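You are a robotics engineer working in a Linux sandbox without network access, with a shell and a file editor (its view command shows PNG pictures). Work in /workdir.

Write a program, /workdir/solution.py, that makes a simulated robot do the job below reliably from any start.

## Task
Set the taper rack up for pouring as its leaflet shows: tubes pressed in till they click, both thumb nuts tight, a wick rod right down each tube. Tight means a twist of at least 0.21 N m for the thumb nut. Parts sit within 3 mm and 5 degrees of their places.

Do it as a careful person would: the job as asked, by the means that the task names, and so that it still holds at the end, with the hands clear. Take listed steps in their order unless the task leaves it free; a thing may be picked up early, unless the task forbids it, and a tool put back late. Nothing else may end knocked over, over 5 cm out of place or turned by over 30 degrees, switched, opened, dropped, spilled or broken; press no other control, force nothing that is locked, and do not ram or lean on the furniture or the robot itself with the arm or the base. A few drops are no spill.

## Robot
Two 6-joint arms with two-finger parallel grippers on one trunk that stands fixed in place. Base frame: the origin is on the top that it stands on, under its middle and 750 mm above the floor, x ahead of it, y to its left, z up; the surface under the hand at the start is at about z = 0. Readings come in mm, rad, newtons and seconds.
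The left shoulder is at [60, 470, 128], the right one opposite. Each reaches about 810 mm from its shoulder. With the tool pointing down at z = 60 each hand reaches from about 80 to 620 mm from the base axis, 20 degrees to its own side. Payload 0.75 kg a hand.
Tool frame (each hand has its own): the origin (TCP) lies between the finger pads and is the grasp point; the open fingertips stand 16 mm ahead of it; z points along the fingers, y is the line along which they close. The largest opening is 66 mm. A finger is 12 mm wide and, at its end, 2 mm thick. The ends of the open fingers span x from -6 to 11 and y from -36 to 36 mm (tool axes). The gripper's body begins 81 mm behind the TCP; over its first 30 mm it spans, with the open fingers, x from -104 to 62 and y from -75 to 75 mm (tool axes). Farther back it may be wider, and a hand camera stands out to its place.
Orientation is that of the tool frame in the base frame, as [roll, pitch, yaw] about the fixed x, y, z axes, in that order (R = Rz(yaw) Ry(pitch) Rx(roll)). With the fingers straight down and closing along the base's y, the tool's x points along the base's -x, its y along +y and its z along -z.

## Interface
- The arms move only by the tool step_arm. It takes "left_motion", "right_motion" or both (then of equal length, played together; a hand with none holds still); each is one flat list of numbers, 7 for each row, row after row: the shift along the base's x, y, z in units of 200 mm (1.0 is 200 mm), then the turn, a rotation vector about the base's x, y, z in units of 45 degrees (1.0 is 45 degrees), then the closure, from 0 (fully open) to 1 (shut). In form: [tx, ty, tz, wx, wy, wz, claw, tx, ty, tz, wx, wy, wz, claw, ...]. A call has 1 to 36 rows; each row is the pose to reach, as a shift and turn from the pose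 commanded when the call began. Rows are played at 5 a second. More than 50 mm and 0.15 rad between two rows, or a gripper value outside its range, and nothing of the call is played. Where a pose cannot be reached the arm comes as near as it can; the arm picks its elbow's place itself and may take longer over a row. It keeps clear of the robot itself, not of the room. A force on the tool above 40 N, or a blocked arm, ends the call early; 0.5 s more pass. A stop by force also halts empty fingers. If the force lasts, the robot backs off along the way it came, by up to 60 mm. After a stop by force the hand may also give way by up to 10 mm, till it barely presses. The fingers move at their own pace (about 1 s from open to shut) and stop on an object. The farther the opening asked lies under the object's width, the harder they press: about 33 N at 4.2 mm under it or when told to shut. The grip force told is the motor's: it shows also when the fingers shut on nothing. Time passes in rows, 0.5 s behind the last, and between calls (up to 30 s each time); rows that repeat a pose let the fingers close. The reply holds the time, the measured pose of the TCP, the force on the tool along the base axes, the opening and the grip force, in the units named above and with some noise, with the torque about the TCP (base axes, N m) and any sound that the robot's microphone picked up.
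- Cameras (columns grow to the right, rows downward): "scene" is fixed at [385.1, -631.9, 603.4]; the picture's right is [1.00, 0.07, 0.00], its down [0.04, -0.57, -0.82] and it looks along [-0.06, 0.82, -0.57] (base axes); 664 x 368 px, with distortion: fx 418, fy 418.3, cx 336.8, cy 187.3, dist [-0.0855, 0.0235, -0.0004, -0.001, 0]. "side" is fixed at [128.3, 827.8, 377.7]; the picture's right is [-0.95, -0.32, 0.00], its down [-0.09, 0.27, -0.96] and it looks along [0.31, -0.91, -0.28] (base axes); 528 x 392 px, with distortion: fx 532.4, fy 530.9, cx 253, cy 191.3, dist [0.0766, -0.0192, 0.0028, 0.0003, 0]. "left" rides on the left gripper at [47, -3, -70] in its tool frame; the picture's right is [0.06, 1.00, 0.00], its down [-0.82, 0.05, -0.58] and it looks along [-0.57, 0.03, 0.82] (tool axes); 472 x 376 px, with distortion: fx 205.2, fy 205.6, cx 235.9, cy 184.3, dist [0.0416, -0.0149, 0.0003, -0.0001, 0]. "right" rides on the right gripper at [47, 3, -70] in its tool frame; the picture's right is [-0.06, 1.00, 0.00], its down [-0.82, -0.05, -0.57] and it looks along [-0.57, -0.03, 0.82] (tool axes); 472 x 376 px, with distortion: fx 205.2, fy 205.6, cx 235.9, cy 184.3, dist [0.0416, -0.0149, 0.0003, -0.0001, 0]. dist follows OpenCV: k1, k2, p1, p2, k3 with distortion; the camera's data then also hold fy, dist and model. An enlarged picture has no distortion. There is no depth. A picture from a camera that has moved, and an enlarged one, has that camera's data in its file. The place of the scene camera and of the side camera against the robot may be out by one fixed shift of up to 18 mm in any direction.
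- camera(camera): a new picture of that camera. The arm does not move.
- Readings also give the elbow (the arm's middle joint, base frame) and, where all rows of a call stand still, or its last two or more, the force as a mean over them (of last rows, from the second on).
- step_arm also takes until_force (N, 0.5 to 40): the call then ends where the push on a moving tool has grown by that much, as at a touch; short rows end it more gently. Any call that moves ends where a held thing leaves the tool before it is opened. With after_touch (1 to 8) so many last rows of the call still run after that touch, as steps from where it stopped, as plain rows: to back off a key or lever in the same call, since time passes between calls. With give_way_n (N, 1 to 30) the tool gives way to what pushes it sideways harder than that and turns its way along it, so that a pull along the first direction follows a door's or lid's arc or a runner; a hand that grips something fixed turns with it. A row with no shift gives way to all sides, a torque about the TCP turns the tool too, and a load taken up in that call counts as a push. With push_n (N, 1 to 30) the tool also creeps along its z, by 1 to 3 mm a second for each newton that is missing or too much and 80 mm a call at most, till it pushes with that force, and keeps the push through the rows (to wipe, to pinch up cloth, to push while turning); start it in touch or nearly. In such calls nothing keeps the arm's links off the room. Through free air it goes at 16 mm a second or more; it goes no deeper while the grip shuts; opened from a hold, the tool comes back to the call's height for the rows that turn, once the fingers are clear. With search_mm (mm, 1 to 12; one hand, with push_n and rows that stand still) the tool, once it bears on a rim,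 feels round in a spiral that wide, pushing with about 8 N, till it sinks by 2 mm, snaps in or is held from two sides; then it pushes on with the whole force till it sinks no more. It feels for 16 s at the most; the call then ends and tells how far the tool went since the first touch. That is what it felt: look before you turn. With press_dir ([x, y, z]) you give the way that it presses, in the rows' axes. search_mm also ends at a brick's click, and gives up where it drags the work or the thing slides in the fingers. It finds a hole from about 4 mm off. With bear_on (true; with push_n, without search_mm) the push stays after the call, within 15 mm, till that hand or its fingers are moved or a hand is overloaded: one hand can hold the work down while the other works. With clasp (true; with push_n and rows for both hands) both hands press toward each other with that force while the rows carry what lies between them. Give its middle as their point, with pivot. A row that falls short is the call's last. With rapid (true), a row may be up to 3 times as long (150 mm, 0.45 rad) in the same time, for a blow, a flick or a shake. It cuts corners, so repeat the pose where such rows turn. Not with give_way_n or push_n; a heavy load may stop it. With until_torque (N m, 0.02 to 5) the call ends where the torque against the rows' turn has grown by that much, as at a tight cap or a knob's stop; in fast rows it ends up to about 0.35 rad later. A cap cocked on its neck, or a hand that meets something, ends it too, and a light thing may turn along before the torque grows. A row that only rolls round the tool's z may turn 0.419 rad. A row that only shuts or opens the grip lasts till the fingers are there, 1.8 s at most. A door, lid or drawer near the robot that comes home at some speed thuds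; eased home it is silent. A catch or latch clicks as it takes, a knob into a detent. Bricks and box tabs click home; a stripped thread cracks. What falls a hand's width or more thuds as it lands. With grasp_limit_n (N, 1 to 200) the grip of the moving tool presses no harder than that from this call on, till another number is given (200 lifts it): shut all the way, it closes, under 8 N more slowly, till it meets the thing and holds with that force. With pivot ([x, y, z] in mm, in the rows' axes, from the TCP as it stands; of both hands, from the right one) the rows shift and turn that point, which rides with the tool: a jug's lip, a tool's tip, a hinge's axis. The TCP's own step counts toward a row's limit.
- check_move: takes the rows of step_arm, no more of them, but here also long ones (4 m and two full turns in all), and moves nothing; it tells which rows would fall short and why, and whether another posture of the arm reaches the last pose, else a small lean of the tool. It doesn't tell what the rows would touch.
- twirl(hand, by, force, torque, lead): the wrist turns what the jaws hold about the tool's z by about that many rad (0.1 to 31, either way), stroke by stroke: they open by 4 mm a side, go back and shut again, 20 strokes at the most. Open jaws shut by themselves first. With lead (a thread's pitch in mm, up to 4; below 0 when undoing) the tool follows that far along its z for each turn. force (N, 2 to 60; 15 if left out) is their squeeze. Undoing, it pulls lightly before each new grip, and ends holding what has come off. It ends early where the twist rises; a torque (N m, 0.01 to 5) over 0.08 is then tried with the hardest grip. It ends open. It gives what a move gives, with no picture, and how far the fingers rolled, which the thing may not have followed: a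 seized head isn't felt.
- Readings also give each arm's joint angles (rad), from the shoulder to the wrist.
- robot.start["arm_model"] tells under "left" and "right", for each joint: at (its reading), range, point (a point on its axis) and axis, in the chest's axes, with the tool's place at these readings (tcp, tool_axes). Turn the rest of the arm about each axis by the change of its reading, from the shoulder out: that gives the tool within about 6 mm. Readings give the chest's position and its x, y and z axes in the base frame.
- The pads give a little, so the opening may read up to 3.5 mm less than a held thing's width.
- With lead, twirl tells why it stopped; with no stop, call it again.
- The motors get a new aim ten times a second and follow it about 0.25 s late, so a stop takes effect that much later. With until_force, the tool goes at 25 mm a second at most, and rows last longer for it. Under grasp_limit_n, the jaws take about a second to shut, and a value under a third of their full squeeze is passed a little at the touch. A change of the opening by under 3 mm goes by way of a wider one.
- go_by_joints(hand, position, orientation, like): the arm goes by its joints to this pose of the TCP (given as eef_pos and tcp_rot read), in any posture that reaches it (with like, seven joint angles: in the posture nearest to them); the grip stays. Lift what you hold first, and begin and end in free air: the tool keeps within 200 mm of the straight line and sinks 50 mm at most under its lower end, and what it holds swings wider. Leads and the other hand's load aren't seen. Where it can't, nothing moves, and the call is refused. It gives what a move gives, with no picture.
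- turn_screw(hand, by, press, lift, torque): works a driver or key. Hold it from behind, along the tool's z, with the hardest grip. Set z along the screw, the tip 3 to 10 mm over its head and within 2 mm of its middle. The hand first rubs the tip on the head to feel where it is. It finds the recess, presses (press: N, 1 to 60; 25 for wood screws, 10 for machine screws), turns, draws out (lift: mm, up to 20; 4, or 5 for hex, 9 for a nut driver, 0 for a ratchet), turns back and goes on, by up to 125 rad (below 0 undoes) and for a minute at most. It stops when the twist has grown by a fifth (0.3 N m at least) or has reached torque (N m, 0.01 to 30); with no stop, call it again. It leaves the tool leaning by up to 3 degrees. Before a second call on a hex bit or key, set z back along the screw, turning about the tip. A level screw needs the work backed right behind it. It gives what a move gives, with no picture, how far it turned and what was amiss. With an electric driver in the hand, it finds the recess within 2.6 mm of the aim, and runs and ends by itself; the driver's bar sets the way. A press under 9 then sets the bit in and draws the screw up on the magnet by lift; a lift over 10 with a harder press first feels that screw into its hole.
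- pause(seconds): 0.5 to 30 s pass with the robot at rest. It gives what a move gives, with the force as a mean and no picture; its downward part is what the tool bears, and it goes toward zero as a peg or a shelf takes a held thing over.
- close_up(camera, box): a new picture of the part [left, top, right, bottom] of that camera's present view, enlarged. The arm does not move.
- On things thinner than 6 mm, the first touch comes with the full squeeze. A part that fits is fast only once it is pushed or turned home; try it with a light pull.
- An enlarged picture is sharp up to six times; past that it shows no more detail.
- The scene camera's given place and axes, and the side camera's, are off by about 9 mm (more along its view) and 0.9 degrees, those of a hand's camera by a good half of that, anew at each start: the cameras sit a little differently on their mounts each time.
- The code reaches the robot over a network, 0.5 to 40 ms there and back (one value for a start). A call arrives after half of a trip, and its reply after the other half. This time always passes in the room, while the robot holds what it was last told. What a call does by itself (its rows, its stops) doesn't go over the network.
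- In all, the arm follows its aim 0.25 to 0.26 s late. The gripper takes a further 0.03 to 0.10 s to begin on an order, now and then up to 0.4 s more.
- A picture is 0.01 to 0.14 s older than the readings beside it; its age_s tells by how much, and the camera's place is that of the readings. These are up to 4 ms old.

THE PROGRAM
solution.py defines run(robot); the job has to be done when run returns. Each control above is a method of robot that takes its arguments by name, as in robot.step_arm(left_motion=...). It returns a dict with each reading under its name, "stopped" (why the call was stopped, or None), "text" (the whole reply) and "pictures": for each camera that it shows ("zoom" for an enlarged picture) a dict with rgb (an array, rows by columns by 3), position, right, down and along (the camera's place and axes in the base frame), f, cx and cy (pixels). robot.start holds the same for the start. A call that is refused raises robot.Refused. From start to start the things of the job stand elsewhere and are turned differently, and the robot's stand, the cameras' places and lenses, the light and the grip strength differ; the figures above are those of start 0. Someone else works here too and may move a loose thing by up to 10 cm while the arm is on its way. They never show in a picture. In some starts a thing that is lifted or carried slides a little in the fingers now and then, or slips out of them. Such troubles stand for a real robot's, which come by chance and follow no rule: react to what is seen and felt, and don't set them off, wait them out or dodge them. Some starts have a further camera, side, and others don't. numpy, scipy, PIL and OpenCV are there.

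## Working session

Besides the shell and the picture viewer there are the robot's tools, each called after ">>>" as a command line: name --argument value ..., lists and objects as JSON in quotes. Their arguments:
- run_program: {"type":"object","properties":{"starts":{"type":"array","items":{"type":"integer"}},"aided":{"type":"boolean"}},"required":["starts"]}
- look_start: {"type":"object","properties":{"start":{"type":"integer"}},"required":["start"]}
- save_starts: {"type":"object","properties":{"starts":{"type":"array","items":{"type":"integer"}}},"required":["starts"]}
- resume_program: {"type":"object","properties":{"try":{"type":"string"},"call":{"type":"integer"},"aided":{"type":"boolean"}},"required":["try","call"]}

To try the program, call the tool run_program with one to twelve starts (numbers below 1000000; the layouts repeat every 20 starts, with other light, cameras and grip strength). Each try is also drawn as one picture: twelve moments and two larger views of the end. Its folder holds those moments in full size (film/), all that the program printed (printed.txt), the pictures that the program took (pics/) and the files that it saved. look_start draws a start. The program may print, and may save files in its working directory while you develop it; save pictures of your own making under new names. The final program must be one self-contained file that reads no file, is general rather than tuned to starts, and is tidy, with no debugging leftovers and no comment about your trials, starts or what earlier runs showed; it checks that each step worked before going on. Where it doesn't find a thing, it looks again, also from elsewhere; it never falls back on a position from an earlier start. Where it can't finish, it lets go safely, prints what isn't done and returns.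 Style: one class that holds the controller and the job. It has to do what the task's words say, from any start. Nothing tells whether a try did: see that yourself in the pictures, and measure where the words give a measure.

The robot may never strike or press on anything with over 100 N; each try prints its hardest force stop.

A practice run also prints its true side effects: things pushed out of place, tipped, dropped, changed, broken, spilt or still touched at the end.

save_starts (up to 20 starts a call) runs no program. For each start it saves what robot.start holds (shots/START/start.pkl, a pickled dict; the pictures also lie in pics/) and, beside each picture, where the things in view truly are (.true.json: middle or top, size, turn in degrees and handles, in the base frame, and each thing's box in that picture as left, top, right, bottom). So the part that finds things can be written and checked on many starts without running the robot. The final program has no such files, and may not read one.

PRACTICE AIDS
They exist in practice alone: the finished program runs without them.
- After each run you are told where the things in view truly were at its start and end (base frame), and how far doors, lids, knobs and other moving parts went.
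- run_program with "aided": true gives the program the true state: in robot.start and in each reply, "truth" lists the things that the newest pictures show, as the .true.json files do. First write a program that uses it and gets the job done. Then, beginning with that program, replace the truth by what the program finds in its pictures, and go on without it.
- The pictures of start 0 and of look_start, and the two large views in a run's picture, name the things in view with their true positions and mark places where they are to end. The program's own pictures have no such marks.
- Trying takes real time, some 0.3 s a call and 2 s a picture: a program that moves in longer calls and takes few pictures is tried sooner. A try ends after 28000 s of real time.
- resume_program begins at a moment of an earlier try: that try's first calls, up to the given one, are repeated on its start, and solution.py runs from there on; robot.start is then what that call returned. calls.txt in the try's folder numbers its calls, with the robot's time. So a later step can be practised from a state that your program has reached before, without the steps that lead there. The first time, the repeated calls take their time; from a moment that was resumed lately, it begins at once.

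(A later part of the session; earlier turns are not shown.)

```bash
cd /workdir && cat src/4find.py src/5job.py
```

```text
# First sight of a thing: a patch of its colour and size in a top view of the table.

def likeness(name, colours):
    """How much colours, relative to the table's, look like the thing's."""
    red, green, blue = np.moveaxis(colours, -1, 0)
    light = (red + green + blue) / 3 + 0.02
    reddish, warm = np.clip((red - green) / light * 4 - 1.4, 0, 1), (red - blue) / light * 6
    greenish = np.clip((green - np.maximum(red, blue)) / light * 6 - 0.6, 0, 1)
    woody = np.clip(warm - 0.6, 0, 1) * (1 - reddish)
    return {'trough': reddish, 'rod': greenish, 'rack': np.clip((0.65 - light) * 5, 0, 1) * np.clip(2 - warm, 0, 1),
            'ink': np.clip((0.8 - green) * 3, 0, 1),
            'tube': np.clip((light - 0.45) * 5, 0, 1) * np.clip(2.4 - warm, 0, 1) * (1 - greenish),
            'nut': np.clip(np.maximum((green - blue) / light * 5 - 1.6, (light - 1.15) * 5), 0, 1)}.get(name, woody)


def patch_scores(top, shown, cell, thing):
    """How well a rectangle of the thing's colour fits at each cell, and at which yaw."""
    like = (likeness(thing.name, top / np.median(top[shown], 0)) * shown).astype(np.float32)
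    half_x, half_y, _ = thing.size
    span = int(np.hypot(half_x + 20, half_y + 20) / cell)
    u, v = np.meshgrid(*2 * [np.arange(-span, span + 1) * cell])
    yaws, scores = np.arange(0, thing.period, 6 * DEG), []
    for yaw in yaws:
        cos, sin = np.cos(yaw), np.sin(yaw)
        out = np.maximum(np.abs(u * cos + v * sin) - half_x, np.abs(v * cos - u * sin) - half_y)
        inner, outer = out < 0, (out > 5) & (out < 18)
        scores.append(cv2.filter2D(like, -1, inner / inner.sum() - outer / outer.sum(), borderType=cv2.BORDER_CONSTANT))
    return np.max(scores, 0), yaws[np.argmax(scores, 0)]


def disc_scores(top, shown, cell):
    """How well an even, brassy or glaring disc with a dark hole, on bare table, fits at each cell."""
    colour = np.log(top + 10)
    face, round_it = (np.array([np.roll(colour, np.round(at[:2] / cell).astype(int), (0, 1))
                                for at in ring(0, 0, 0, radius, 12)[1]]) for radius in (9, 26))
    middle, ground = face.mean(0), np.median(round_it, 0)
    contrast = np.linalg.norm(ground - middle, axis=2)
    uneven = sum(np.sort(np.linalg.norm(a - b, axis=3), 0)[8] for a, b in ((face, middle), (round_it, ground)))
    cast = ground - np.median(colour[shown], 0)
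    strange = 2 * np.ptp(cast, axis=2) + np.abs(cast.mean(2)) / 2
    hole, tint = (middle - colour).mean(2), (middle - ground) @ (0.6, 0.5, -1)
    score = np.clip(hole * 4, 0, 1) * np.clip(tint * 10 + 0.8, 0, 1) * contrast / (contrast + 2 * uneven + 0.05)
    return score * shown / (1 + strange ** 2), 0 * score


def sightings(shot, camera, thing):
    """Likely places of a thing in a shot, as (score, x, y, yaw)."""
    cell, found = 2 if thing.name == 'nut' else 4, []
    x, y = np.meshgrid(np.arange(20, 560, cell), np.arange(-400, 540, cell))
    points = carry(inv(camera), np.c_[x.ravel(), y.ravel(), np.full(x.size, thing.size[2])])
    shown = in_view(shot, points, 1).reshape(x.shape)
    if shown.mean() < 0.01:
        return found
    top = cv2.remap(shot['image'], pixels(shot, points).reshape(*x.shape, 2).astype(np.float32), None, cv2.INTER_LINEAR)
    score, yaw = disc_scores(top, shown, cell) if thing.name == 'nut' else patch_scores(top, shown, cell, thing)
    while score.max() > 0.2 and len(found) < 4:
        at = np.unravel_index(score.argmax(), score.shape)
        found.append((score[at], x[at], y[at], yaw[at]))
        score[np.hypot(x - x[at], y - y[at]) < sum(thing.size[:2])] = 0
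    return found


def leaflet_pose(shots, known=None):
    """Where the leaflet stands, from the black and red bars in its drawings; the known pose if they do not show."""
    bars = [((185, 184), (118, 173), -18, 0), ((-15, 217), (-85, 205), 19, 1), ((75, 98), (-28, 80), 23, 1),
            ((80, 58), (-32, 41), -21, 0), ((-68, 57), (-187, 57), -20, 1), ((-68, 73), (-187, 73), 20, 1)]
    ink = np.vstack([np.linspace(a, b, 5) for a, b, _, _ in bars])
    to_paper, red = np.repeat([bar[2:] for bar in bars], 5, 0).T
    spots = on_leaflet(np.array([ink, ink + np.outer(to_paper, (0, 1))]))

    def rate(places, yaw):
        total = 0
        for shot in shots:
            points = carry(flat(0, 0, yaw), spots)[:, None] + places[:, None]
            dark, blank = colour_at(shot, 'ink', points)
            total += np.nan_to_num((dark - blank) * (1 - np.abs(colour_at(shot, 'trough', points[0]) - red))).mean(1)
        return total.max() / len(shots), places[total.argmax()], yaw

    place, yaw = (np.array([520, 0, 0]), 0) if known is None else (known[:3, 3], heading(known[:3, 0]))
    for depth, width, swing in [(160, 360, 12)] * (known is None) + [(28, 30, 4)]:
        places = place + list(itertools.product(np.linspace(-depth, depth, 33), np.linspace(-width, width, 41), [0]))
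        score, place, yaw = max((rate(places, yaw + off * DEG) for off in np.linspace(-swing, swing, 7)), key=lambda fit: fit[0])
    return flat(*place[:2], yaw) if score > 0.25 else known


# A part that has fallen: a search, in shots from two sides, among the ways in which it can rest on what is known.

def height_under(points, bodies):
    """The top of the known solids at each point's x and y; bodies are pairs of solids and their pose."""
    heights = np.zeros(points.shape[:-1])
    for solids, where in bodies:
        own = carry(inv(where), points)[..., :2]
        for kind, low, high in solids:
            inside = (((own - low[:2]) ** 2).sum(-1) < (high[0] - 1) ** 2 if kind == 'drum'
                      else ((own > low[:2] + 1) & (own < high[:2] - 1)).all(-1))
            heights = np.maximum(heights, inside * high[2])
    return heights


def colour_at(shot, name, points):
    """The likeness to a thing of what a shot shows at points of the base frame; nan where they are out of view."""
    if name not in shot:
        like = likeness(name, shot['image'] / np.median(shot['image'][~shot['mask']], 0))
        shot[name] = np.pad(np.where(shot['mask'], np.nan, like), 1, constant_values=np.nan)
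    at = np.clip((pixels(shot, carry(inv(shot['camera']), points)) + 1.5).astype(int), 0, np.array(shot[name].shape[::-1]) - 1)
    return shot[name][at[..., 1], at[..., 0]]


def shows_colour(shot, part, where):
    return np.nan_to_num(colour_at(shot, part.name, carry(where, part.skin[:6]))).mean() > 0.4


def resemblance(part, places, axes, shot, blur):
    """How well a shot shows the part with its origin at these places and its z along these axes."""
    sight = unit(shot['camera'][:3, 3] - places - axes * part.middle[2])
    rise = (sight * axes).sum(1)
    facing = unit(sight - rise[:, None] * axes)
    frames = np.stack([facing, np.cross(axes, facing), axes], 1)
    outlines = []
    for angle in np.arange(-80, 81, 20) * DEG:
        eye = part.middle + 250 * np.array([np.cos(angle), 0, np.sin(angle)])
        points, tangents, _ = visible_edges(part.shape, pose(-eye))
        keep = np.linspace(0, len(points) - 1, 20 + 60 // blur).astype(int)
        outlines.append([points[keep], points[keep] + tangents[keep]])
    outlines = np.array(outlines)[np.clip(np.round(np.arcsin(rise * 0.999) / (20 * DEG)).astype(int) + 4, 0, 8)]
    spots = pixels(shot, carry(inv(shot['camera']), outlines @ frames[:, None] + places[:, None, None]))
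    layer = np.round(heading((spots[:, 1] - spots[:, 0]).T).T * 8 / np.pi + 4).astype(int) % 8
    at = np.clip((spots[:, 0] + 1.5).astype(int), 0, np.array(shot['mask'].shape[::-1]) + 1)
    colour = np.nan_to_num(colour_at(shot, part.name, part.skin @ frames + places[:, None])).mean(1)
    return edge_field(shot, blur)[at[..., 1], at[..., 0], layer].mean(1) * (0.15 + 0.85 * colour)


def resting_poses(part, shots, bodies, centre, radius, rng, count=20000):
    """The likeliest poses of a fallen part within a radius of a point, as (score, pose), best first."""
    anchor, levels = part.skin[0, 2], np.linspace(*part.profile[[-1, 0], 0], 16)
    heights, radii = levels - anchor, np.interp(levels, *part.profile[::-1].T)

    def rate(draws, blur):
        axes = unit(draws[:, 3:])
        core, lean = draws[:, None, :3] + heights[:, None] * axes[:, None], np.hypot(axes[:, 0], axes[:, 1])
        gaps = core[..., 2] - np.outer(lean, radii) - height_under(core, bodies)
        places = draws[:, :3] - anchor * axes + np.outer(draws[:, 2] - gaps.min(1), UP)
        unpropped = np.minimum(np.abs(gaps[:, :9].min(1) - gaps[:, 9:].min(1)) / 12, np.minimum(lean * 8, 1))
        score = np.mean([resemblance(part, places, axes, shot, blur) for shot in shots], 0)
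        absurd = (axes[:, 2] < -0.85) & (part is not NUT) | (gaps.min(1) < -119)
        return score * (1 - 0.2 * unpropped - absurd) * (1 - (draws[:, 2] / 25) ** 2), places, axes

    points = rng.uniform((-radius, -radius, 4), (radius, radius, 130), (20 * count, 3)) + (*centre[:2], 0)
    odds = np.prod([np.nan_to_num(colour_at(shot, part.name, points), nan=0.1) for shot in shots], 0) + 1e-9
    draws = np.c_[rng.choice(points, count, p=odds / odds.sum()) * (1, 1, 0), rng.normal(size=(count, 3))]
    draws[:, 5] *= rng.choice([0, 0.3, 1, 3], count)
    draws = draws[np.argsort(-rate(draws, 3)[0])[:200]]
    for blur, step in ((3, 4), (3, 4), (3, 3), (2, 3), (2, 2), (2, 2), (1, 1), (1, 1), (1, 0.6), (1, 0.4)):
        draws[:, 3:] = unit(draws[:, 3:])
        shakes = rng.normal(size=(16, len(draws), 6)) * rng.uniform(0, step, (16, len(draws), 1))
        shakes[..., 3:] *= 1.5 / np.ptp(heights)
        shakes[..., :2] += rng.normal(size=(16, len(draws), 1)) * draws[:, 3:5] * step
        shakes[0] = 0
        score, places, axes = rate((draws + shakes).reshape(-1, 6), blur)
        best = score.reshape(16, -1).argmax(0) * len(draws) + np.arange(len(draws))
        best = best[np.argsort(-score[best])[:len(draws) * 7 // 8]]
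        draws = (draws + shakes).reshape(-1, 6)[best]
    found = []
    for k in best:
        where = along(places[k], axes[k])
        if all(np.abs(carry(where, part.skin[:, 2:] * UP) - carry(other, part.skin[:, 2:] * UP)).max() > 15
               or axes[k] @ other[:3, 2] < 0 for _, other in found):
            found.append((score[k], where))
    return found


SAFE_HEIGHT = 160.0
TWIST_MARKS = (0.38, 0.34, 0.32, 0.3, 0.28, 0.26, 0.24, 0.23)  # N m beyond the wrist's friction; 0.21 counts as tight
PAD_MIDDLE = 2.5  # along the tool's x
SLID = spread(0, (40, 0, 0))  # a long thing that lies elsewhere along its own length still shows most of its edges
SURVEY = [(hand, 130, y, tilt) for hand, y in (('left', 230), ('right', -130)) for tilt in (0, 18, -12)]
FURTHER_SURVEY = [('left', 300, 300, 8), ('right', 300, -200, 8), ('left', 260, 90, 10), ('left', 150, 420, 5),
                  ('right', 150, -300, 5)]


class Job:
    """Controller of both arms, and the job. A step that goes amiss raises RuntimeError."""

    def __init__(self, robot):
        self.robot, self.reading = robot, robot.start
        self.tubes_in, self.trough_on, self.nuts_on, self.nuts_tight, self.rods_in = [], False, [], [], []
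        self.latched, self.lost, self.vain_searches, self.area, self.leaflet = 0, {}, 0, None, None
        self.left, self.right = self.arms = [arm_of(robot.start, hand) for hand in ('left', 'right')]
        self.state, self.cov = np.zeros(20), np.diag(np.tile(FLAW_SPREAD, 2) ** 2)
        self.rng, self.body = np.random.default_rng(0), robot_surface(self.arms)
        for k, arm in enumerate(self.arms):
            arm.flaws, arm.lens = slice(10 * k, 10 * k + 10), robot.start['pictures'][arm.hand]
            arm.claw, arm.way, arm.aim = 0.0, np.zeros(6), self.read(arm)[:3, :3]
            arm.load, arm.parked, arm.calibrated = None, False, False
            given = pose_of(arm.lens['position'], [arm.lens[key] for key in ('right', 'down', 'along')])
            arm.mount = inv(self.read(arm)) @ given
        self.things = []
        self.rack = self.new_thing('rack', rack_shape(), (135, 30, 20), np.pi)
        self.rod_block = self.new_thing('rod block', block_shape(40), (50, 50, 40), np.pi / 2)
        self.tube_block = self.new_thing('tube block', block_shape(22), (50, 50, 22), np.pi / 2)
        self.trough = self.new_thing('trough', trough_shape(), (130, 25, 10), np.pi)
        self.nuts = [self.new_thing('nut', nut_shape(), (14, 14, 15), 0.1) for _ in POSTS]
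        for block, part, top in ((self.tube_block, TUBE, 107), (self.rod_block, ROD, 134)):
            block.part, block.slots = part, [(*slot, top) for slot in SLOTS]
            block.filled = list(block.slots)

    def new_thing(self, name, shape, size, period):
        """A thing on the table; its x, y and yaw join the arms' flaws in the Kalman filter's state."""
        first = len(self.state)
        self.state, self.cov = np.pad(self.state, (0, 3)), np.pad(self.cov, (0, 3))
        self.things.append(SimpleNamespace(name=name, shape=shape, size=size, period=period, part=None, filled=[],
                                           pose=None, focus=size[2], index=slice(first, first + 3)))
        return self.things[-1]

    # Readings

    def call(self, name, **arguments):
        try:
            reply = getattr(self.robot, name)(**arguments)
        except self.robot.Refused as refusal:
            raise RuntimeError(f'the robot refused a call: {refusal}') from refusal
        if 'left_eef_pos' in reply:
            self.reading = reply
        heard = str(reply.get('heard'))
        self.latched += heard.count('snap') - heard.count('pop')
        return reply

    def sense(self, arm, name):
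        return np.array(self.reading[f'{arm.hand}_{name}'])

    def angles(self, arm):
        return self.sense(arm, 'joint angles')[JOINTS]

    def read(self, arm):
        return pose(self.sense(arm, 'eef_pos'), Rotation.from_euler('xyz', self.sense(arm, 'tcp_rot')).as_matrix())

    def error(self, arm, angles):
        """How far the tool truly lies from where it is read, as far as the pictures have shown."""
        tool, jacobian = forward(arm, angles)
        return apart(tool, forward(arm, angles + flaw_effects(jacobian) @ self.state[arm.flaws])[0])

    def tool(self, arm):
        return nudged(self.read(arm), self.error(arm, self.angles(arm)))

    # Motion. Friction leaves each joint a dead band behind its command; arm.way tells on which side.

    def angles_for(self, arm, goal):
        rounding = apart(self.read(arm), forward(arm, self.angles(arm))[0])
        angles = posture(arm, goal)[0]
        for _ in range(3):
            angles = solve(arm, nudged(goal, rounding - self.error(arm, angles)), angles)[0]
        return angles

    def play(self, arm, twists, **options):
        """One row for each twist. Keeps track of the commanded axes, and of what the fingers hold."""
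        rows, before = [np.r_[twist[3:] / 200, twist[:3] / (45 * DEG), arm.claw] for twist in twists], self.read(arm)
        reply = self.call('step_arm', **{f'{arm.hand}_motion': np.ravel(rows).tolist()}, **options)
< truncated lines 260-336 >
...to a pose if the hand is close to it, else through the free air above."""
        off = apart(self.tool(arm), goal)
        if np.linalg.norm(off[3:5]) < 15 and np.linalg.norm(off[:3]) < 0.3:
            return self.travel(arm, goal, 12)
        return self.fly(arm, goal)

    def settle(self, arm, goal, points, tolerance=0.5):
        """Brings points of the tool (tool axes) over their goals. Each try comes in slowly and from the side
        that the joints turn from on the way down, so that their friction acts alike every time."""
        down = np.where(self.angles_for(arm, raised(goal, -10)) > self.angles_for(arm, goal), 1, -1)
        down[SHOULDER] = 1
        for gain in (1, 1, 0.8, 0.6) + 8 * (0.45,):
            here, jacobian = forward(arm, self.angles(arm))
            band = dead_band(jacobian)
            angles = self.angles(arm) + gain * (self.angles_for(arm, goal) - self.angles(arm)) + (down - arm.way) * band
            reply = self.step(arm, [apart(here, forward(arm, angles - down * (2 * band + 0.016) * share)[0])
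                                    for share in (1, 1, 0.7, 0.45, 0.25, 0.1, 0, 0)])
            arm.way = down
            if reply['stopped'] or self.sense(arm, 'ft_force')[2] > 8:
                raise RuntimeError('the hand met something in its way')
            miss = np.atleast_2d(carry(self.tool(arm), points) - carry(goal, points))
            if np.linalg.norm(miss[:, :2], axis=1).max() < tolerance and np.abs(miss[:, 2]).max() < 1 + 2 * tolerance:
                return
            tolerance *= 1.12
        raise RuntimeError('the hand does not come to rest where it should')

    def relax(self, arm):
        """Takes the command back to the middle of the dead bands, so that the arm does not creep while the hand works."""
        jacobian = forward(arm, self.angles(arm))[1]
        self.step(arm, [-jacobian @ (arm.way * dead_band(jacobian))])
        arm.way = np.zeros(6)

    def sink(self, arm, depth, force, pace=1.5):
        """Straight down, till the push has grown by force; tells whether it has."""
        depths = np.linspace(0, depth, min(35, int(depth / pace) + 1) + 1)[1:]
        return bool(self.step(arm, [np.r_[np.zeros(5), -z] for z in depths], until_force=force)['stopped'])

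    def descend(self, arm, path, force):
        """Follows tool poses downward; tells whether it got through. The joints' friction can stop a move
        too, so only a stop without headway counts."""
        for _ in range(6):
            here = self.tool(arm)
            ahead = [apart(here, there) for there in path if there[2, 3] < here[2, 3] - 2][:12]
            if not ahead:
                return True
            if self.step(arm, ahead, until_force=force)['stopped'] and here[2, 3] - self.tool(arm)[2, 3] < 6:
                break
        return self.tool(arm)[2, 3] < path[-1][2, 3] + 6

    def take_aim(self, arm):
        """Commands the pose that is read, so that the commanded axes are known exactly."""
        place, angles = self.sense(arm, 'eef_pos') + 8 * UP, self.sense(arm, 'tcp_rot')
        self.call('go_by_joints', hand=arm.hand, position=place.tolist(), orientation=angles.tolist(),
                  like=self.sense(arm, 'joint angles').tolist())
        arm.aim, arm.way = Rotation.from_euler('xyz', angles).as_matrix(), np.zeros(6)

    def roll(self, arm, angle, pace, **options):
        """Turns the last joint alone, clockwise as the hand sees it."""
        angles = np.linspace(0, angle, int(abs(angle) / pace) + 2)[1:]
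        return self.play(arm, [np.r_[arm.aim[:, 2] * wrap(part), 0, 0, 0] for part in angles], **options)

    def jaws(self, arm, gap, **options):
        arm.claw = float(np.clip(1 - gap / 66, 0, 1))
        if self.step(arm, [np.zeros(6)] * 2, **options)['stopped'] and gap > 0:
            self.step(arm, [np.zeros(6)] * 2)

    # Seeing

    def shoot(self, arm, points=None):
        """A picture of the hand's camera; given points in the base frame, an enlarged one round them."""
        if points is None:
            picture = self.call('camera', camera=arm.hand)['pictures'][arm.hand]
        else:
            size = np.array(arm.lens['rgb'].shape[1::-1])
            spots = np.clip(pixels(arm.lens, carry(inv(self.tool(arm) @ arm.mount), points)), 0, size)
            half = size * np.clip(((np.ptp(spots, axis=0) + 24) / size).max(), 1 / 6, 0.6) / 2
            middle = np.clip((spots.min(0) + spots.max(0)) / 2, half, size - half)
            corners = np.r_[middle - half, middle + half].astype(int).tolist()
            picture = self.call('close_up', camera=arm.hand, box=corners)['pictures']['zoom']
        shot = dict(picture, image=picture['rgb'].astype(np.float32), zoom=picture['f'] / arm.lens['f'],
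                    arm=arm, read=self.read(arm), angles=self.angles(arm))
        shot['mask'], shot['camera'] = finger_mask(shot, arm.mount, self.sense(arm, 'finger_gap')), self.camera(shot)
        return shot

    def camera(self, shot):
        return nudged(shot['read'], self.error(shot['arm'], shot['angles'])) @ shot['arm'].mount

    def fit(self, shape, expected, covs, shots, blockers=()):
        """The best fit of a shape near its expected pose in camera axes: pose, share of edges found, information.
        Each further covariance allows for a mishap, and its fit counts only if it is clearly better."""
        best = None
        for cov in covs:
            starts = [expected] + search(shape, expected, cov, shots[0], blockers, self.rng)
            fit = max((refine(shape, start, expected, cov, shots[:1], blockers) for start in starts), key=lambda fit: fit[1])
            if len(shots) > 1:
                fit = refine(shape, fit[0], expected, cov, shots, blockers)
            if best is None or fit[1] > best[1] + 0.05:
                best = fit
        return best

    def calibrate(self, arm):
        """Finds how the camera sits on the hand from the outline of the open fingers."""
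        tips = carry(self.tool(arm), [(8, -45, 16), (8, 45, 16), (-10, 0, -10)])
        shots = [dict(shot, mask=shot['mask'] & False) for shot in (self.shoot(arm), self.shoot(arm, tips))]
        cov = adjoint(arm.mount) @ spread(0.4, (4, 4, 8)) @ adjoint(arm.mount).T
        seen, share, _ = self.fit(finger_shape(66), inv(arm.mount), [cov], shots)
        if share > 0.7:
            arm.mount = inv(seen)
        return share > 0.7

    def where(self, thing):
        return flat(*self.state[thing.index])

    def whole(self, thing):
        """A thing's shape with the solids of the parts that stand in it."""
        shape = thing.shape
        for slot in thing.filled:
            shape = joined(shape, thing.part.shape, slot, False)
        return shape

    def known(self, but=None):
        return [thing for thing in self.things if thing is not but and thing.pose is not None]

    def extent(self, thing):
        return carry(self.where(thing), surface(self.whole(thing)[1]))

    def blockers(self, shot, but=None):
        """What may hide edges in a shot: solids, their pose in camera axes, and a margin."""
        arm, to_camera = shot['arm'], inv(self.camera(shot))
        found = [(self.whole(thing)[1], to_camera @ self.where(thing), 1.0) for thing in self.known(but)]
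        return found + ([(arm.load.part.shape[1], inv(arm.mount) @ arm.load.held, 1.5)] if arm.load else [])

    def suppose(self, thing, place, doubt):
        """Starts a thing's estimate afresh."""
        self.state[thing.index] = place
        self.cov[thing.index, :] = self.cov[:, thing.index] = 0
        self.cov[thing.index, thing.index] = np.diag(np.square(doubt))

    def locate(self, thing, shots):
        """Fits a thing in shots from one pose, and learns its place and the arm's flaws from that."""
        arm, where = shots[0]['arm'], self.where(thing)
        camera, jacobian = self.camera(shots[0]), forward(arm, shots[0]['angles'])[1]
        from_tool = adjoint(inv(where) @ pose(shots[0]['read'][:3, 3]))
        effect = np.zeros((6, len(self.state)))
        effect[:, arm.flaws] = -from_tool @ jacobian @ flaw_effects(jacobian)
        effect[:, thing.index] = adjoint(pose(axes=where[:3, :3].T))[:, [3, 4, 2]]
        cov = effect @ self.cov @ effect.T + from_tool @ spread(0.2, 0.7) @ from_tool.T
        expected = inv(camera) @ where
        covs = [cov, cov + SLID] if thing.period > 2 else [cov]
        seen, share, information = self.fit(self.whole(thing), expected, covs, shots, self.blockers(shots[0], thing))
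        change = twist_of(inv(expected) @ seen)
        if share < 0.55 or change @ np.linalg.solve(cov, change) > 45:
            return False
        self.state = self.state + self.cov @ effect.T @ np.linalg.solve(cov, change)
        gain = np.linalg.solve(np.eye(6) + information @ cov, information)
        self.cov = self.cov - self.cov @ effect.T @ gain @ effect @ self.cov
        thing.pose = self.camera(shots[0]) @ seen
        return True

    def look(self, arm, thing, focus=None):
        """Locates a thing from where the hand is; returns the shots, or None if it is not where it was."""
        self.cov[thing.index, thing.index] += np.diag([2, 2, 0.015]) ** 2
        shots = [self.shoot(arm), self.shoot(arm, self.extent(thing) if focus is None else focus)]
        return shots if self.locate(thing, shots) else None

    def spot(self, shape, expected, covs, shots, but=None):
        """Pose of a part in the base frame, and the share of its edges found."""
        camera = self.camera(shots[0])
        seen, share, _ = self.fit(shape, inv(camera) @ expected, covs, shots, self.blockers(shots[0], but))
        return camera @ seen, share

    def standing(self, block, shots):
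        """The parts that stand in a block, as (slot, pose), the clearest first."""
        filled, found, lean = block.filled, [], 1.5 if block.part is ROD else 0.7
        for slot in block.slots:
            cov = about(UP * (block.size[2] - slot[2]), spread((lean, lean, 0.01), (0.6, 0.6, 0.5)))
            block.filled = [other for other in block.slots if other != slot]
            where, share = self.spot(block.part.shape, block.pose @ pose(slot), [cov], shots)
            if share > 0.54 and (block.part is not ROD or shows_colour(shots[-1], ROD, where)):
                found.append((share, slot, where))
        block.filled = filled
        return [entry[1:] for entry in sorted(found, key=lambda entry: -entry[0])]

    def view(self, arm, point, distance, azimuth, tilt=0.0):
        """Brings a point into the free part of the hand's picture, leaning as little as the reach allows."""
        axes, aim = tool_axes(azimuth, tilt), arm.mount[:3, 3] + distance * unit(np.array([-0.2, 0, 1]))
        goal = leaned(arm, pose(point - axes @ aim, axes), aim, 570)
        if not arm.load:
            self.rise(arm)
            arm.claw = 0.0
        self.fly(arm, self.aloft(arm, goal))

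    def view_thing(self, arm, thing):
        x, y, yaw = self.state[thing.index]
        point = np.array([x, y, thing.focus])
        azimuth = bearing(arm, point)
        if thing.period > 2:
            azimuth += wrap(yaw + np.pi / 2 - azimuth, np.pi)
        self.view(arm, point, 240, azimuth)

    def nearest_arm(self, point):
        return min(self.arms, key=lambda arm: reach(arm, point))

    def overview(self, hand, x, y, tilt):
        arm, axes = getattr(self, hand), tool_axes(0, tilt * DEG)
        self.rise(arm)
        self.travel(arm, leaned(arm, pose(np.array([x, y, 400]) - axes @ arm.mount[:3, 3], axes)))
        return self.shoot(arm)

    def room_round(self, thing, point):
        """Level distance from a point to the nearest known thing but this one."""
        return min([footprint_gap(other, self.where(other), [point])[0] for other in self.known(thing)], default=np.inf)

    def pick_out(self, thing, shots, arm=None):
        """Takes a close look at the likeliest sightings of a thing till one fits it."""
        tried = []
        for _, x, y, yaw in sorted((seen for shot in shots for seen in sightings(shot, self.camera(shot), thing)), reverse=True):
            point = np.array([x, y, 0])
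            if len(tried) == 3 or any(np.hypot(x - u, y - v) < 25 for u, v in tried) or self.room_round(thing, point) < 12:
                continue
            tried.append((x, y))
            looker, doubt = arm or self.nearest_arm(point), 8 if thing.name == 'nut' else 20
            self.suppose(thing, (x, y, yaw), (doubt, doubt, 0.12))
            self.view_thing(looker, thing)
            shot, known = self.shoot(looker), (self.state.copy(), self.cov.copy())
            if self.locate(thing, [shot]) and self.room_round(thing, self.where(thing)[:3, 3]) > 8:
                if not thing.filled or self.standing(thing, [shot, self.shoot(looker, self.extent(thing))]):
                    thing.home = self.where(thing)
                    return True
            (self.state, self.cov), thing.pose = known, None
        return False

    def find(self, thing, shots=(), arm=None):
        """Finds a thing in the given shots, or else in new ones from above the whole table."""
        thing.pose = None
        if self.pick_out(thing, shots, arm):
            return
        for hand, *place in SURVEY + FURTHER_SURVEY:
            self.park(self.other(getattr(self, hand)))
            if self.pick_out(thing, [self.overview(hand, *place)], arm):
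                return
        raise RuntimeError(f'the {thing.name} is not to be seen')

    def inspect(self, arm, thing):
        """Close shots of a thing, after finding it again if it has been moved."""
        for _ in range(3):
            if thing.pose is not None:
                self.view_thing(arm, thing)
                shots = self.look(arm, thing)
                if shots:
                    return shots
            point = self.where(thing)[:3, 3]
            self.view(arm, point, 400, bearing(arm, point))
            self.find(thing, [self.shoot(arm)], arm)
        raise RuntimeError(f'the {thing.name} does not show clearly')

    def survey(self):
        shots = []
        for arm in self.arms:
            self.rise(arm)
        for hand, *place in SURVEY:
            shots.append(self.overview(hand, *place))
            arm = shots[-1]['arm']
            if not arm.calibrated:
                arm.calibrated = self.calibrate(arm)
        self.leaflet = leaflet_pose(shots)
        self.find(self.rack, shots, self.left)
        self.find(self.tube_block, shots[:3], self.left)
        self.inspect(self.right, self.rack)
        self.find(self.rod_block, shots[3:], self.right)
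        self.find(self.trough, shots)
        for nut in self.nuts:
            try:
                self.find(nut, shots)
            except RuntimeError as mishap:
                print(f'Left for later: {mishap}.')
        self.area = np.percentile(np.vstack([self.extent(thing) for thing in self.known()])[:, :2], (0, 100), 0)
```

```bash
cd /workdir && sed -n 85,170p src/5job.py
```

```text
    def play(self, arm, twists, **options):
        """One row for each twist. Keeps track of the commanded axes, and of what the fingers hold."""
        rows, before = [np.r_[twist[3:] / 200, twist[:3] / (45 * DEG), arm.claw] for twist in twists], self.read(arm)
        reply = self.call('step_arm', **{f'{arm.hand}_motion': np.ravel(rows).tolist()}, **options)
        reset = 'now the measured' in (reply['stopped'] or '')
        arm.aim = self.read(arm)[:3, :3] if reset else turn(twists[-1][:3]) @ arm.aim
        if arm.load and self.sense(arm, 'finger_gap') < arm.load.part.width - 6:
            name, arm.load = arm.load.part.name, None
            self.lost[name] = (before + self.read(arm))[:3, 3] / 2 * (1, 1, 0)
            raise RuntimeError(f'the {name} has left the fingers')
        return reply

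    def step(self, arm, twists, **options):
        """Plays turns and shifts from the commanded pose, with further rows where a step is too long."""
        path = [np.zeros(6)]
        for twist in twists:
            change = twist - path[-1]
            count = 1 + int(max(np.linalg.norm(change[:3]) / 0.145, np.linalg.norm(change[3:]) / 48))
            path += list(np.linspace(path[-1], twist, count + 1)[1:])
        return self.play(arm, path[1:37], **options)

    def glide(self, arm, end, pace, **options):
        """A straight, eased move of the TCP to these joint angles, led by the joints' dead bands."""
        start = self.angles(arm)
        first, jacobian = forward(arm, start)
        before, lead = first, arm.way * dead_band(jacobian)
        whole = apart(first, forward(arm, end)[0])
        count = int(min(30, 1 + max(np.linalg.norm(whole[3:]) / pace, np.linalg.norm(whole[:3]) / 0.085)))
        way, twists = arm.way, []
        for part in np.r_[np.arange(1, count + 1) / count, 1]:
            part = part * part * (3 - 2 * part)
            there, jacobian = forward(arm, start + part * (end - start))
            there[:3, 3] = first[:3, 3] + part * whole[3:]
            way = np.clip(way + np.linalg.lstsq(jacobian, apart(before, there), rcond=None)[0] / 0.002, -1, 1)
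            twists.append(apart(first, there) + jacobian @ (way * dead_band(jacobian) - lead))
            before = there
        arm.way, arm.parked = way, False
        reply = self.step(arm, twists, **options)
        if not (options and reply['stopped']) and np.linalg.norm(apart(self.read(arm), there)[3:]) > 30:
            raise RuntimeError('the arm does not get where it should')
        return reply

    def travel(self, arm, goal, pace=28.0, **options):
        start, end = self.angles(arm), self.angles_for(arm, goal)
        if np.linalg.norm(end - start) > 2.6:
            self.glide(arm, (start + end) / 2, pace, **options)
        return self.glide(arm, end, pace, **options)

    def tip(self, arm):
        """The end of the fingers or of what they hold, in tool axes."""
        return carry(arm.load.held, arm.load.part.tip) if arm.load else 16 * UP

    def aloft(self, arm, goal):
        """The pose over this one at which the hand and its load pass above everything, however they turn."""
        tip = self.tip(arm)
        return leaned(arm, raised(goal, max(0, SAFE_HEIGHT + np.linalg.norm(tip) - goal[2, 3])), tip)

    def rise(self, arm):
        if self.tool(arm)[2, 3] - np.linalg.norm(self.tip(arm)) < SAFE_HEIGHT - 15:
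            self.travel(arm, self.aloft(arm, self.tool(arm)))

    def other(self, arm):
        return self.right if arm is self.left else self.left

    def park(self, arm):
        if not arm.parked:
            self.rise(arm)
            side = np.sign(arm.shoulder[1])
            self.travel(arm, pose((290, 400 * side, 280), tool_axes(-20 * DEG * side)))
            arm.parked = True

    def fly(self, arm, goal, **options):
        """Up, across and down to a pose, with the other arm out of the way."""
        self.park(self.other(arm))
        self.rise(arm)
        via = self.aloft(arm, goal)
        reply = self.travel(arm, via)
        return self.travel(arm, goal, 16, **options) if np.abs(via - goal).max() > 1e-6 else reply

    def approach(self, arm, goal):
        """Straight to a pose if the hand is close to it, else through the free air above."""
        off = apart(self.tool(arm), goal)
        if np.linalg.norm(off[3:5]) < 15 and np.linalg.norm(off[:3]) < 0.3:
            return self.travel(arm, goal, 12)
        return self.fly(arm, goal)
```

```bash
cd /workdir && cat src/6steps.py
```

```text
    # Planning where the hand goes

    def obstacles(self, but=None, axis=None):
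        """Points on the robot, the leaflet and the things, but for one thing and for what is gripped at an upright axis."""
        points = np.vstack([self.body] + [self.extent(thing) for thing in self.known(but)])
        if self.leaflet is not None:
            sheet = on_leaflet(list(itertools.product(range(-210, 211, 12), range(0, 301, 10))))
            points = np.vstack([points, carry(self.leaflet, sheet)])
        return points if axis is None else points[np.linalg.norm(points[:, :2] - axis[:2], axis=1) > 13]

    def best_pose(self, arm, poses, gap, points, most=580, height=0):
        """Of (cost, pose) pairs, the cheapest one that the arm reaches, also that much higher, with room for the hand."""
        best = np.inf, None
        for cost, goal in sorted(poses, key=lambda pair: pair[0]):
            length = stretch(arm, raised(goal, height))
            cost += max(0, length - 555) / 40
            if length < most and cost < best[0]:
                near = points[np.linalg.norm(points - goal[:3, 3], axis=1) < 230]
                room = min(clearance(raised(goal, z), gap, near) for z in (0, 12, 30, 60))
                cost += max(0, 9 - room) / 3 + 10 * (room < 1)
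                if cost < best[0]:
                    angles, miss = posture(arm, goal)
                    cost += 3 * max(0, 0.4 - angles[WRIST])
                    if miss < 1 and angles[ELBOW] < 2.75 and cost < best[0]:
                        best = cost, goal
        return best

    def around(self, arm, point, tilts, span=150):
        """(cost, pose) pairs for the TCP at a point, facing all ways, with these tilts in degrees."""
        return [(abs(off) / 120 + tilt / 40, pose(point, tool_axes(bearing(arm, point) + off * DEG, tilt * DEG)))
                for tilt in tilts for off in range(-span, span + 1, 10)]

    def facing(self, arm, poses):
        """(cost, pose) pairs that favour the camera's side of the hand turned toward the shoulder."""
        return [(abs(wrap(heading(-goal[:3, 0]) - bearing(arm, goal[:3, 3]))) / 2, goal) for goal in poses]

    def upright(self, arm, goal, seat):
        """The tool pose nearest to goal that holds the part along the seat's z with its tip at the seat."""
        axis = goal[:3, :3] @ arm.load.held[:3, 2]
        axes = turn(unit(np.cross(axis, seat[:3, 2])) * np.arccos(min(1, axis @ seat[:3, 2]))) @ goal[:3, :3]
        return pose(seat[:3, 3] - axes @ self.tip(arm), axes)

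    # Gripping and carrying

    def grasp(self, arm, goal, gap, part, where, thing=None, doubt=spread(0.6, 1.8)):
        """Comes down on a part that is at pose where, shuts the fingers and checks what they hold."""
        grip, low = inv(where) @ goal, carry(goal, 16 * UP)[2] < 12
        hold = grip[:3, 3] if thing else UP * grip[2, 3]
        arm.claw = 1 - gap / 66
        self.approach(arm, leaned(arm, raised(goal, 45)))
        shots, cov = [self.shoot(arm), self.shoot(arm, carry(where, surface(part.shape[1])))], about(hold, doubt)
        seen, share = self.spot(part.shape, where, [cov, cov + SLID] if part is TROUGH else [cov], shots, thing)
        if share < 0.45 or np.linalg.norm(carry(seen, hold) - carry(where, hold)) > 5 * np.sqrt(doubt[3, 3]):
            raise RuntimeError(f'the {part.name} is no longer where it was seen')
        goal = pose(carry(seen, grip[:3, 3]), turn(UP * apart(where, seen)[2]) @ goal[:3, :3])
        self.settle(arm, leaned(arm, raised(goal, 34)), (0, 0, 0), 1.0)
        stopped, miss = self.travel(arm, goal, 6, until_force=10)['stopped'], apart(goal, self.tool(arm))[3:]
        if stopped and miss[2] > 4:
            raise RuntimeError('the fingers met something on the way down')
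        if np.linalg.norm(miss[:2]) > 2.5 and not stopped and not low:
            self.settle(arm, goal, (0, 0, 0), 1.3)
        self.jaws(arm, 0, grasp_limit_n=200)
        if not part.width - 5.5 < self.sense(arm, 'finger_gap') < part.width + 2:
            raise RuntimeError(f'the fingers did not shut on the {part.name}')
        held = inv(self.tool(arm)) @ seen
        held[1, 3] -= carry(held, hold)[1]
        arm.load = SimpleNamespace(part=part, held=held, source=self.tool(arm), tries=0)

    def lift(self, arm, height):
        self.travel(arm, leaned(arm, raised(self.tool(arm), height), self.tip(arm), 595), 7)

    def carrier(self):
        return next((arm for arm in self.arms if arm.load), None)

    def check_load(self, arm, shots, cov, swing=7):
        """Measures how the part lies in the fingers, where it may have slid, or swung by some degrees."""
        load, to_part = arm.load, adjoint(inv(arm.load.held))
        cov = about(inv(load.held)[:3, 3], cov)
        covs = [cov, cov + to_part @ spread((0, swing, 0), (6, 0, 9)) @ to_part.T]
        seen, share, _ = self.fit(load.part.shape, inv(arm.mount) @ load.held, covs, shots)
        if share > 0.45:
            load.held = arm.mount @ seen

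    def check_lean(self, arm):
        """Shows a tube or rod to the other hand's camera: from the side its lean in the fingers is plain to see."""
        load, other, side = arm.load, self.other(arm), np.sign(arm.shoulder[1])
        self.fly(arm, self.aloft(arm, pose((290, 90 * side, 0), tool_axes(0, lean_of(load.held)))))
        where, axes = self.tool(arm) @ load.held, tool_axes(side * np.pi / 2, 35 * DEG)
        middle, other.claw = carry(where, load.part.middle), 0.0
        self.travel(other, pose(middle + (0, -290 * side, 70) - axes @ other.mount[:3, 3], axes))
        shots = [self.shoot(other), self.shoot(other, middle + surface([drum(0, 0, -70, 70, 35)]))]
        to_part = adjoint(inv(load.held))
        seen, share = self.spot(load.part.shape, where, [to_part @ spread((0.7, 6, 0.3), 4) @ to_part.T], shots[::-1])
        if share > 0.4:
            load.held = pose(axes=turn([0, lean_of(inv(self.tool(arm)) @ seen) - lean_of(load.held), 0])) @ load.held

    def shoot_load(self, arm):
        return self.shoot(arm, carry(self.tool(arm) @ arm.load.held, surface(arm.load.part.shape[1])))

    def release(self, arm, gap, height=45):
        arm.load = None
        self.jaws(arm, gap)
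        self.lift(arm, height)

    def set_down(self, arm, goal, height=15):
        """Lowers the load toward a tool pose till it stands on something, and lets go. Returns the part's pose."""
        self.fly(arm, leaned(arm, raised(goal, height + 5), self.tip(arm)), until_force=8)
        self.settle(arm, raised(goal, height), self.tip(arm), 1.0)
        self.sink(arm, height + 13, 5)
        where = self.tool(arm) @ arm.load.held
        self.release(arm, min(66, arm.load.part.width + 14))
        return where

    def free_places(self, arms):
        """Places on the table with room all round and in easy reach of these arms, the best first."""
        points = np.vstack([self.obstacles(), *self.lost.values()])
        places = np.array([(x, y, 0) for x in range(140, 381, 30) for y in np.arange(*self.area[:, 1] + (80, -80), 30)])
        room = np.array([(np.linalg.norm(points[:, :2] - place[:2], axis=1) - points[:, 2] * 0.7).min() for place in places])
        lengths = np.array([reach(arm, places) for arm in arms])
        merit = np.minimum(room, 70) - np.maximum(np.abs(lengths - 400) - 130, 0).sum(0) - lengths.sum(0) / 100
        return places[np.argsort(-merit)]

    # The rack: drawn a little toward the robot where its posts or holes are out of easy reach

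    def on_rack(self, x, z):
        return self.rack.pose @ pose((x, 0, z))

    def add_to_rack(self, part, x, z):
        self.rack.shape = joined(self.rack.shape, part.shape, (x, 0, z))

    def look_at_rack(self, arm, focus=None):
        shots = self.look(arm, self.rack, focus)
        if not shots:
            self.inspect(arm, self.rack)
            raise RuntimeError('the rack was not where it had been seen')
        return shots

    def check_seat(self, arm, part, x, z, cov):
        """The pose of a part that should sit on the rack at x and z, or None if it does not show near there."""
        seat = self.on_rack(x, z)
        corners = surface(part.shape[1])
        corners = corners[corners[:, 2] > -40]
        shots = [self.shoot(arm), self.shoot(arm, carry(seat, np.vstack([corners + 25 * UP, 1.5 * corners])))]
        where, share = self.spot(part.shape, seat, [cov], shots[::-1])
        return where if (shows_colour(shots[1], part, where) if part is ROD else share > 0.5) else None

    def strain(self, where):
        """By how much the work on a rack that stands there lies beyond the arms' easy reach."""
        posts, holes = (carry(where, [(x, 0, 0) for x in xs]) for xs in (POSTS, HOLES))
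        rods = self.where(self.rod_block)[:3, 3]
        far = [np.min([reach(arm, posts) for arm in self.arms], 0).max(), reach(self.left, holes).max(),
               np.min([np.maximum(reach(arm, holes), reach(arm, rods)) for arm in self.arms], 0).max()]
        return np.maximum(np.array(far) - (527, 605, 700), 0) @ (2, 1, 1)

    def plan_swing(self):
        """The post to draw and the rack's pose once it has swung round its other end; None to leave the rack."""
        rack, here, points = self.rack, self.where(self.rack), self.obstacles(but=self.rack)
        points = np.vstack([points, carry(self.where(self.trough), [(0, -45, 0), (0, 45, 0)])])
        gap = footprint_gap(rack, here, points).min()
        plans = [(self.strain(here) - 30, None)]
        for x, way in itertools.product(POSTS, (-1, 1)):
            heel = here @ pose((-1.1 * x, 0, 0))
            for angle in range(2, 29):
                there = heel @ flat(0, 0, way * angle * DEG) @ inv(heel) @ here
                off, room = apart(rack.home, there), footprint_gap(rack, there, points).min()
                if room < min(gap, 4) or np.linalg.norm(off[3:]) > 65 or abs(off[2]) > 26 * DEG:
                    break
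                cost = 0.3 * angle + 0.8 * max(0, min(gap, 20) - room) + 25 * (np.linalg.norm(off[3:]) > 43)
                plans.append((self.strain(there) + cost, (x, there)))
        return min(plans, key=lambda plan: plan[0])[1]

    def plan_post(self, arm, x):
        point = self.on_rack(x, 46)[:3, 3]
        return self.best_pose(arm, self.around(arm, point, range(10, 46, 5), 90), 44, self.obstacles(axis=point), height=45)

    def swing_rack(self):
        rack = self.rack
        for _ in range(3):
            plan = self.plan_swing()
            if plan is None:
                return
            arm = min(self.arms, key=lambda arm: self.plan_post(arm, plan[0])[0])
            self.inspect(arm, rack)
            x, place = self.plan_swing() or plan
            pick = self.plan_post(arm, x)[1]
            if pick is None:
                return
            self.grasp(arm, pick, 44, SimpleNamespace(name='rack', shape=rack.shape, width=16), rack.pose, rack)
            held, arm.load = arm.load.held, None
            goal = raised(place @ inv(held), 2)
            for _ in range(3):
                left = apart(self.tool(arm), goal)
                if np.linalg.norm(left[3:5]) < 4 or self.step(arm, np.linspace(0 * left, left, 16)[1:], until_force=25)['stopped']:
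                    break
            change = apart(self.where(rack), self.tool(arm) @ held)[[3, 4, 2]]
            self.suppose(rack, self.state[rack.index] + change, (8, 8, 0.08))
            self.release(arm, 60)
            self.inspect(arm, rack)

    # Parts that have fallen

    def scan(self, part, point, distance, radius):
        """Likely poses of a fallen part round a point, as (score, pose), and the two shots that show them."""
        arm, size, shots = self.nearest_arm(point), radius + np.ptp(part.profile[:, 0]) / 2, []
        for side in (-1, 1):
            self.view(arm, point, distance, bearing(arm, point) + side * 35 * DEG, 15 * DEG)
            shots.append(self.shoot(arm, point + surface([box([-size] * 3, (size, size, 0))]) if size < 120 else None))
        bodies = [(self.whole(thing)[1], self.where(thing)) for thing in self.known()]
        if size >= 120:
            self.leaflet = leaflet_pose(shots, self.leaflet)
        if self.leaflet is not None:
            bodies.append(([box((0, -215, 0), (300, 215, 265))], self.leaflet))
        return resting_poses(part, shots, bodies, point, radius + abs(part.skin[0, 2] - part.middle[2]), self.rng), shots

    def confirm(self, part, point):
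        """The pose of a fallen part that shows clearly from both sides near a point, else None."""
        found, shots = self.scan(part, point, 230, 25)
        faint, least, doubt, shifts = (0.23, 0.68, 2, (0, 3, -3)) if part is NUT else (0.17, 0.62, 3, (0,))
        best, cov = (least, None), about(part.middle, spread((3, 3, 0.01), doubt))
        for score, where in (entry for entry in found[:5] if entry[0] > faint):
            starts = [flat(x, y) @ where for x in shifts for y in shifts]
            fits = [[self.spot(part.shape, start, [cov], [shot]) for start in starts] for shot in shots]
            fits = [max(tries, key=lambda fit: fit[1]) for tries in fits]
            again = [self.spot(part.shape, fit[0], [cov], [shot]) for fit, shot in zip(fits[::-1], shots)]
            (one, first), (two, second) = (max(pair, key=lambda fit: fit[1]) for pair in zip(fits, again))
            share = (first + second + min(first, second)) / 3 + score - found[0][0]
            if share > best[0]:
                best = share, one @ twisted(twist_of(inv(one) @ two) / 2)
        return best[1]

    def seek(self, part, everywhere):
        """The pose of a fallen part, looked for where it was lost and then all over the table; None if unseen."""
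        start, tried = self.lost.get(part.name, np.r_[self.area.mean(0), 0]), []
        points = [np.array([x, y, 0]) for x in (130, 280, 430) for y in np.linspace(*self.area[:, 1], 5)]
        points = sorted(points, key=lambda point: np.linalg.norm(point - start)) * (everywhere and self.vain_searches < 2)
        for point in [start] + points:
            limit, faint = (len(tried) + 3, 0.13) if point is start else (len(tried) + 2, 0.22)
            for score, where in self.scan(part, point, 350, 150)[0]:
                middle = carry(where, part.middle)
                if score > faint and len(tried) < limit and all(np.linalg.norm((middle - other)[:2]) > 25 for other in tried):
                    tried.append(middle)
                    where = self.confirm(part, middle)
                    if where is not None:
                        self.lost[part.name] = carry(where, part.middle) * (1, 1, 0)
                        return where
        self.vain_searches += everywhere
        return None

    def grips(self, part, where, lean, hold, gap, rolls=range(0, 360, 12)):
        """(cost, pose) pairs for the hand across a part that lies anyhow. lean: the tool's tilt were the part upright.
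        The fingertips stay above the part's underside, and the hand above the table and among the job's things."""
        where, found = along(where[:3, 3], where[:3, 2]), []
        point = carry(where, UP * hold)
        floor = point[2] - part.width / 2 * np.hypot(*where[:2, 2]) - 20 * max(0, abs(where[2, 2]) - 0.7)
        for roll in rolls:
            axes = where[:3, :3] @ tool_axes(roll * DEG, lean * DEG)
            if axes[2, 2] < -0.7:
                ends = [(x, y, 16) for x in (-4, 7) for y in (-gap / 2, gap / 2)] @ axes.T
                back = max(10 * (part is NUT), (max(floor, 0) + 0.5 - point[2] - ends[:, 2].min()) / -axes[2, 2])
                goal = pose(point - axes @ (2, 0, back), axes)
                corners = hand_corners(goal)
                beyond = np.r_[corners[:, :2] - self.area[1], self.area[0] - corners[:, :2] - (200, 0)].max()
                if back < 14 and corners[:, 2].min() > 6:
                    found.append((max(0, beyond) / 15 + 3 * abs(axes[2, 1]) + back / 14, goal))
        return found

    def plan_grip(self, arm, part, where, choices):
        """Cost and tool pose of the best grip on a fallen part, of choices of (cost, lean, hold)."""
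        gap = part.width + 16
        poses = [(cost + more + abs(wrap(heading(-goal[:3, 0]) - bearing(arm, goal[:3, 3]))) / 4, goal)
                 for cost, lean, hold in choices for more, goal in self.grips(part, where, lean, hold, gap)]
        return self.best_pose(arm, poses, gap, self.obstacles(), 590, 45)

    def pick_up(self, arm, part, where, goal):
        self.grasp(arm, goal, part.width + 16, part, where, doubt=spread((1.5, 1.5, 0.01), 3))
        arm.load.source = None
        self.lift(arm, 45)

    def plan_shift(self, part, where):
        """Cost, arm and tool pose for taking a fallen part anyhow: a nut nearly along its axis, others across it."""
        choices = [(abs(lean) / 5 if part is NUT else abs(abs(lean) - 90) / 20, lean, hold)
                   for lean in range(-145, 146, 5 if part is NUT else 15) for hold in part.holds]
        plans = [(*self.plan_grip(arm, part, where, choices), arm) for arm in self.arms]
        return min(plans, key=lambda plan: plan[0] + reach(plan[2], where[:3, 3]) / 200)

    def lay_down(self, arm, taker, choice=None):
        """Sets the load on a free place: a nut as upright as the hand can lean, a tube or rod on its side and
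        so turned that the arm taker can grip it with this choice of (lean, hold)."""
        part, held, points = arm.load.part, arm.load.held, self.obstacles()
        lean, poses = lean_of(held), []
        tilt = np.clip(lean if part is NUT else lean - np.sign(lean) * np.pi / 2, -38 * DEG, 38 * DEG)
        for place, off in itertools.product(self.free_places([arm, taker])[:16 if choice else 4], range(-160, 161, 20)):
            goal = pose(axes=tool_axes(bearing(arm, place) + off * DEG, tilt))
            goal = pose(place - np.r_[carry(goal @ held, part.middle)[:2], underside(part, goal @ held)]) @ goal
            ends = carry(goal @ held, np.linspace(*part.profile[[0, -1], 0], 7)[:, None] * UP) * (1, 1, 0)
            cost = abs(off) / 120 + max(0, 45 - np.linalg.norm((points[:, None] - ends)[..., :2], axis=2).min()) / 5
            if choice:
                lying = along(ends[0] + UP * part.width / 2, unit(ends[0] - ends[-1]))
                grips = self.grips(part, lying, *choice, part.width + 16, (0, 180))
                cost += min(12, self.best_pose(taker, grips, part.width + 16, points, 570, 45)[0])
            poses.append((cost, goal))
        goal = self.best_pose(arm, poses, part.width + 14, points, 590, 45)[1]
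        if goal is None:
            raise RuntimeError(f'there is no place to set the {part.name} down')
        self.lost[part.name] = carry(goal @ held, part.middle) * (1, 1, 0)
        return self.set_down(arm, goal)

    def put_back(self, arm):
        """Returns the load to where it stood, or lays it down if it was picked up from a fall."""
        if arm.load.source is None:
            self.lay_down(arm, arm)
        else:
            self.set_down(arm, arm.load.source, 40)
```

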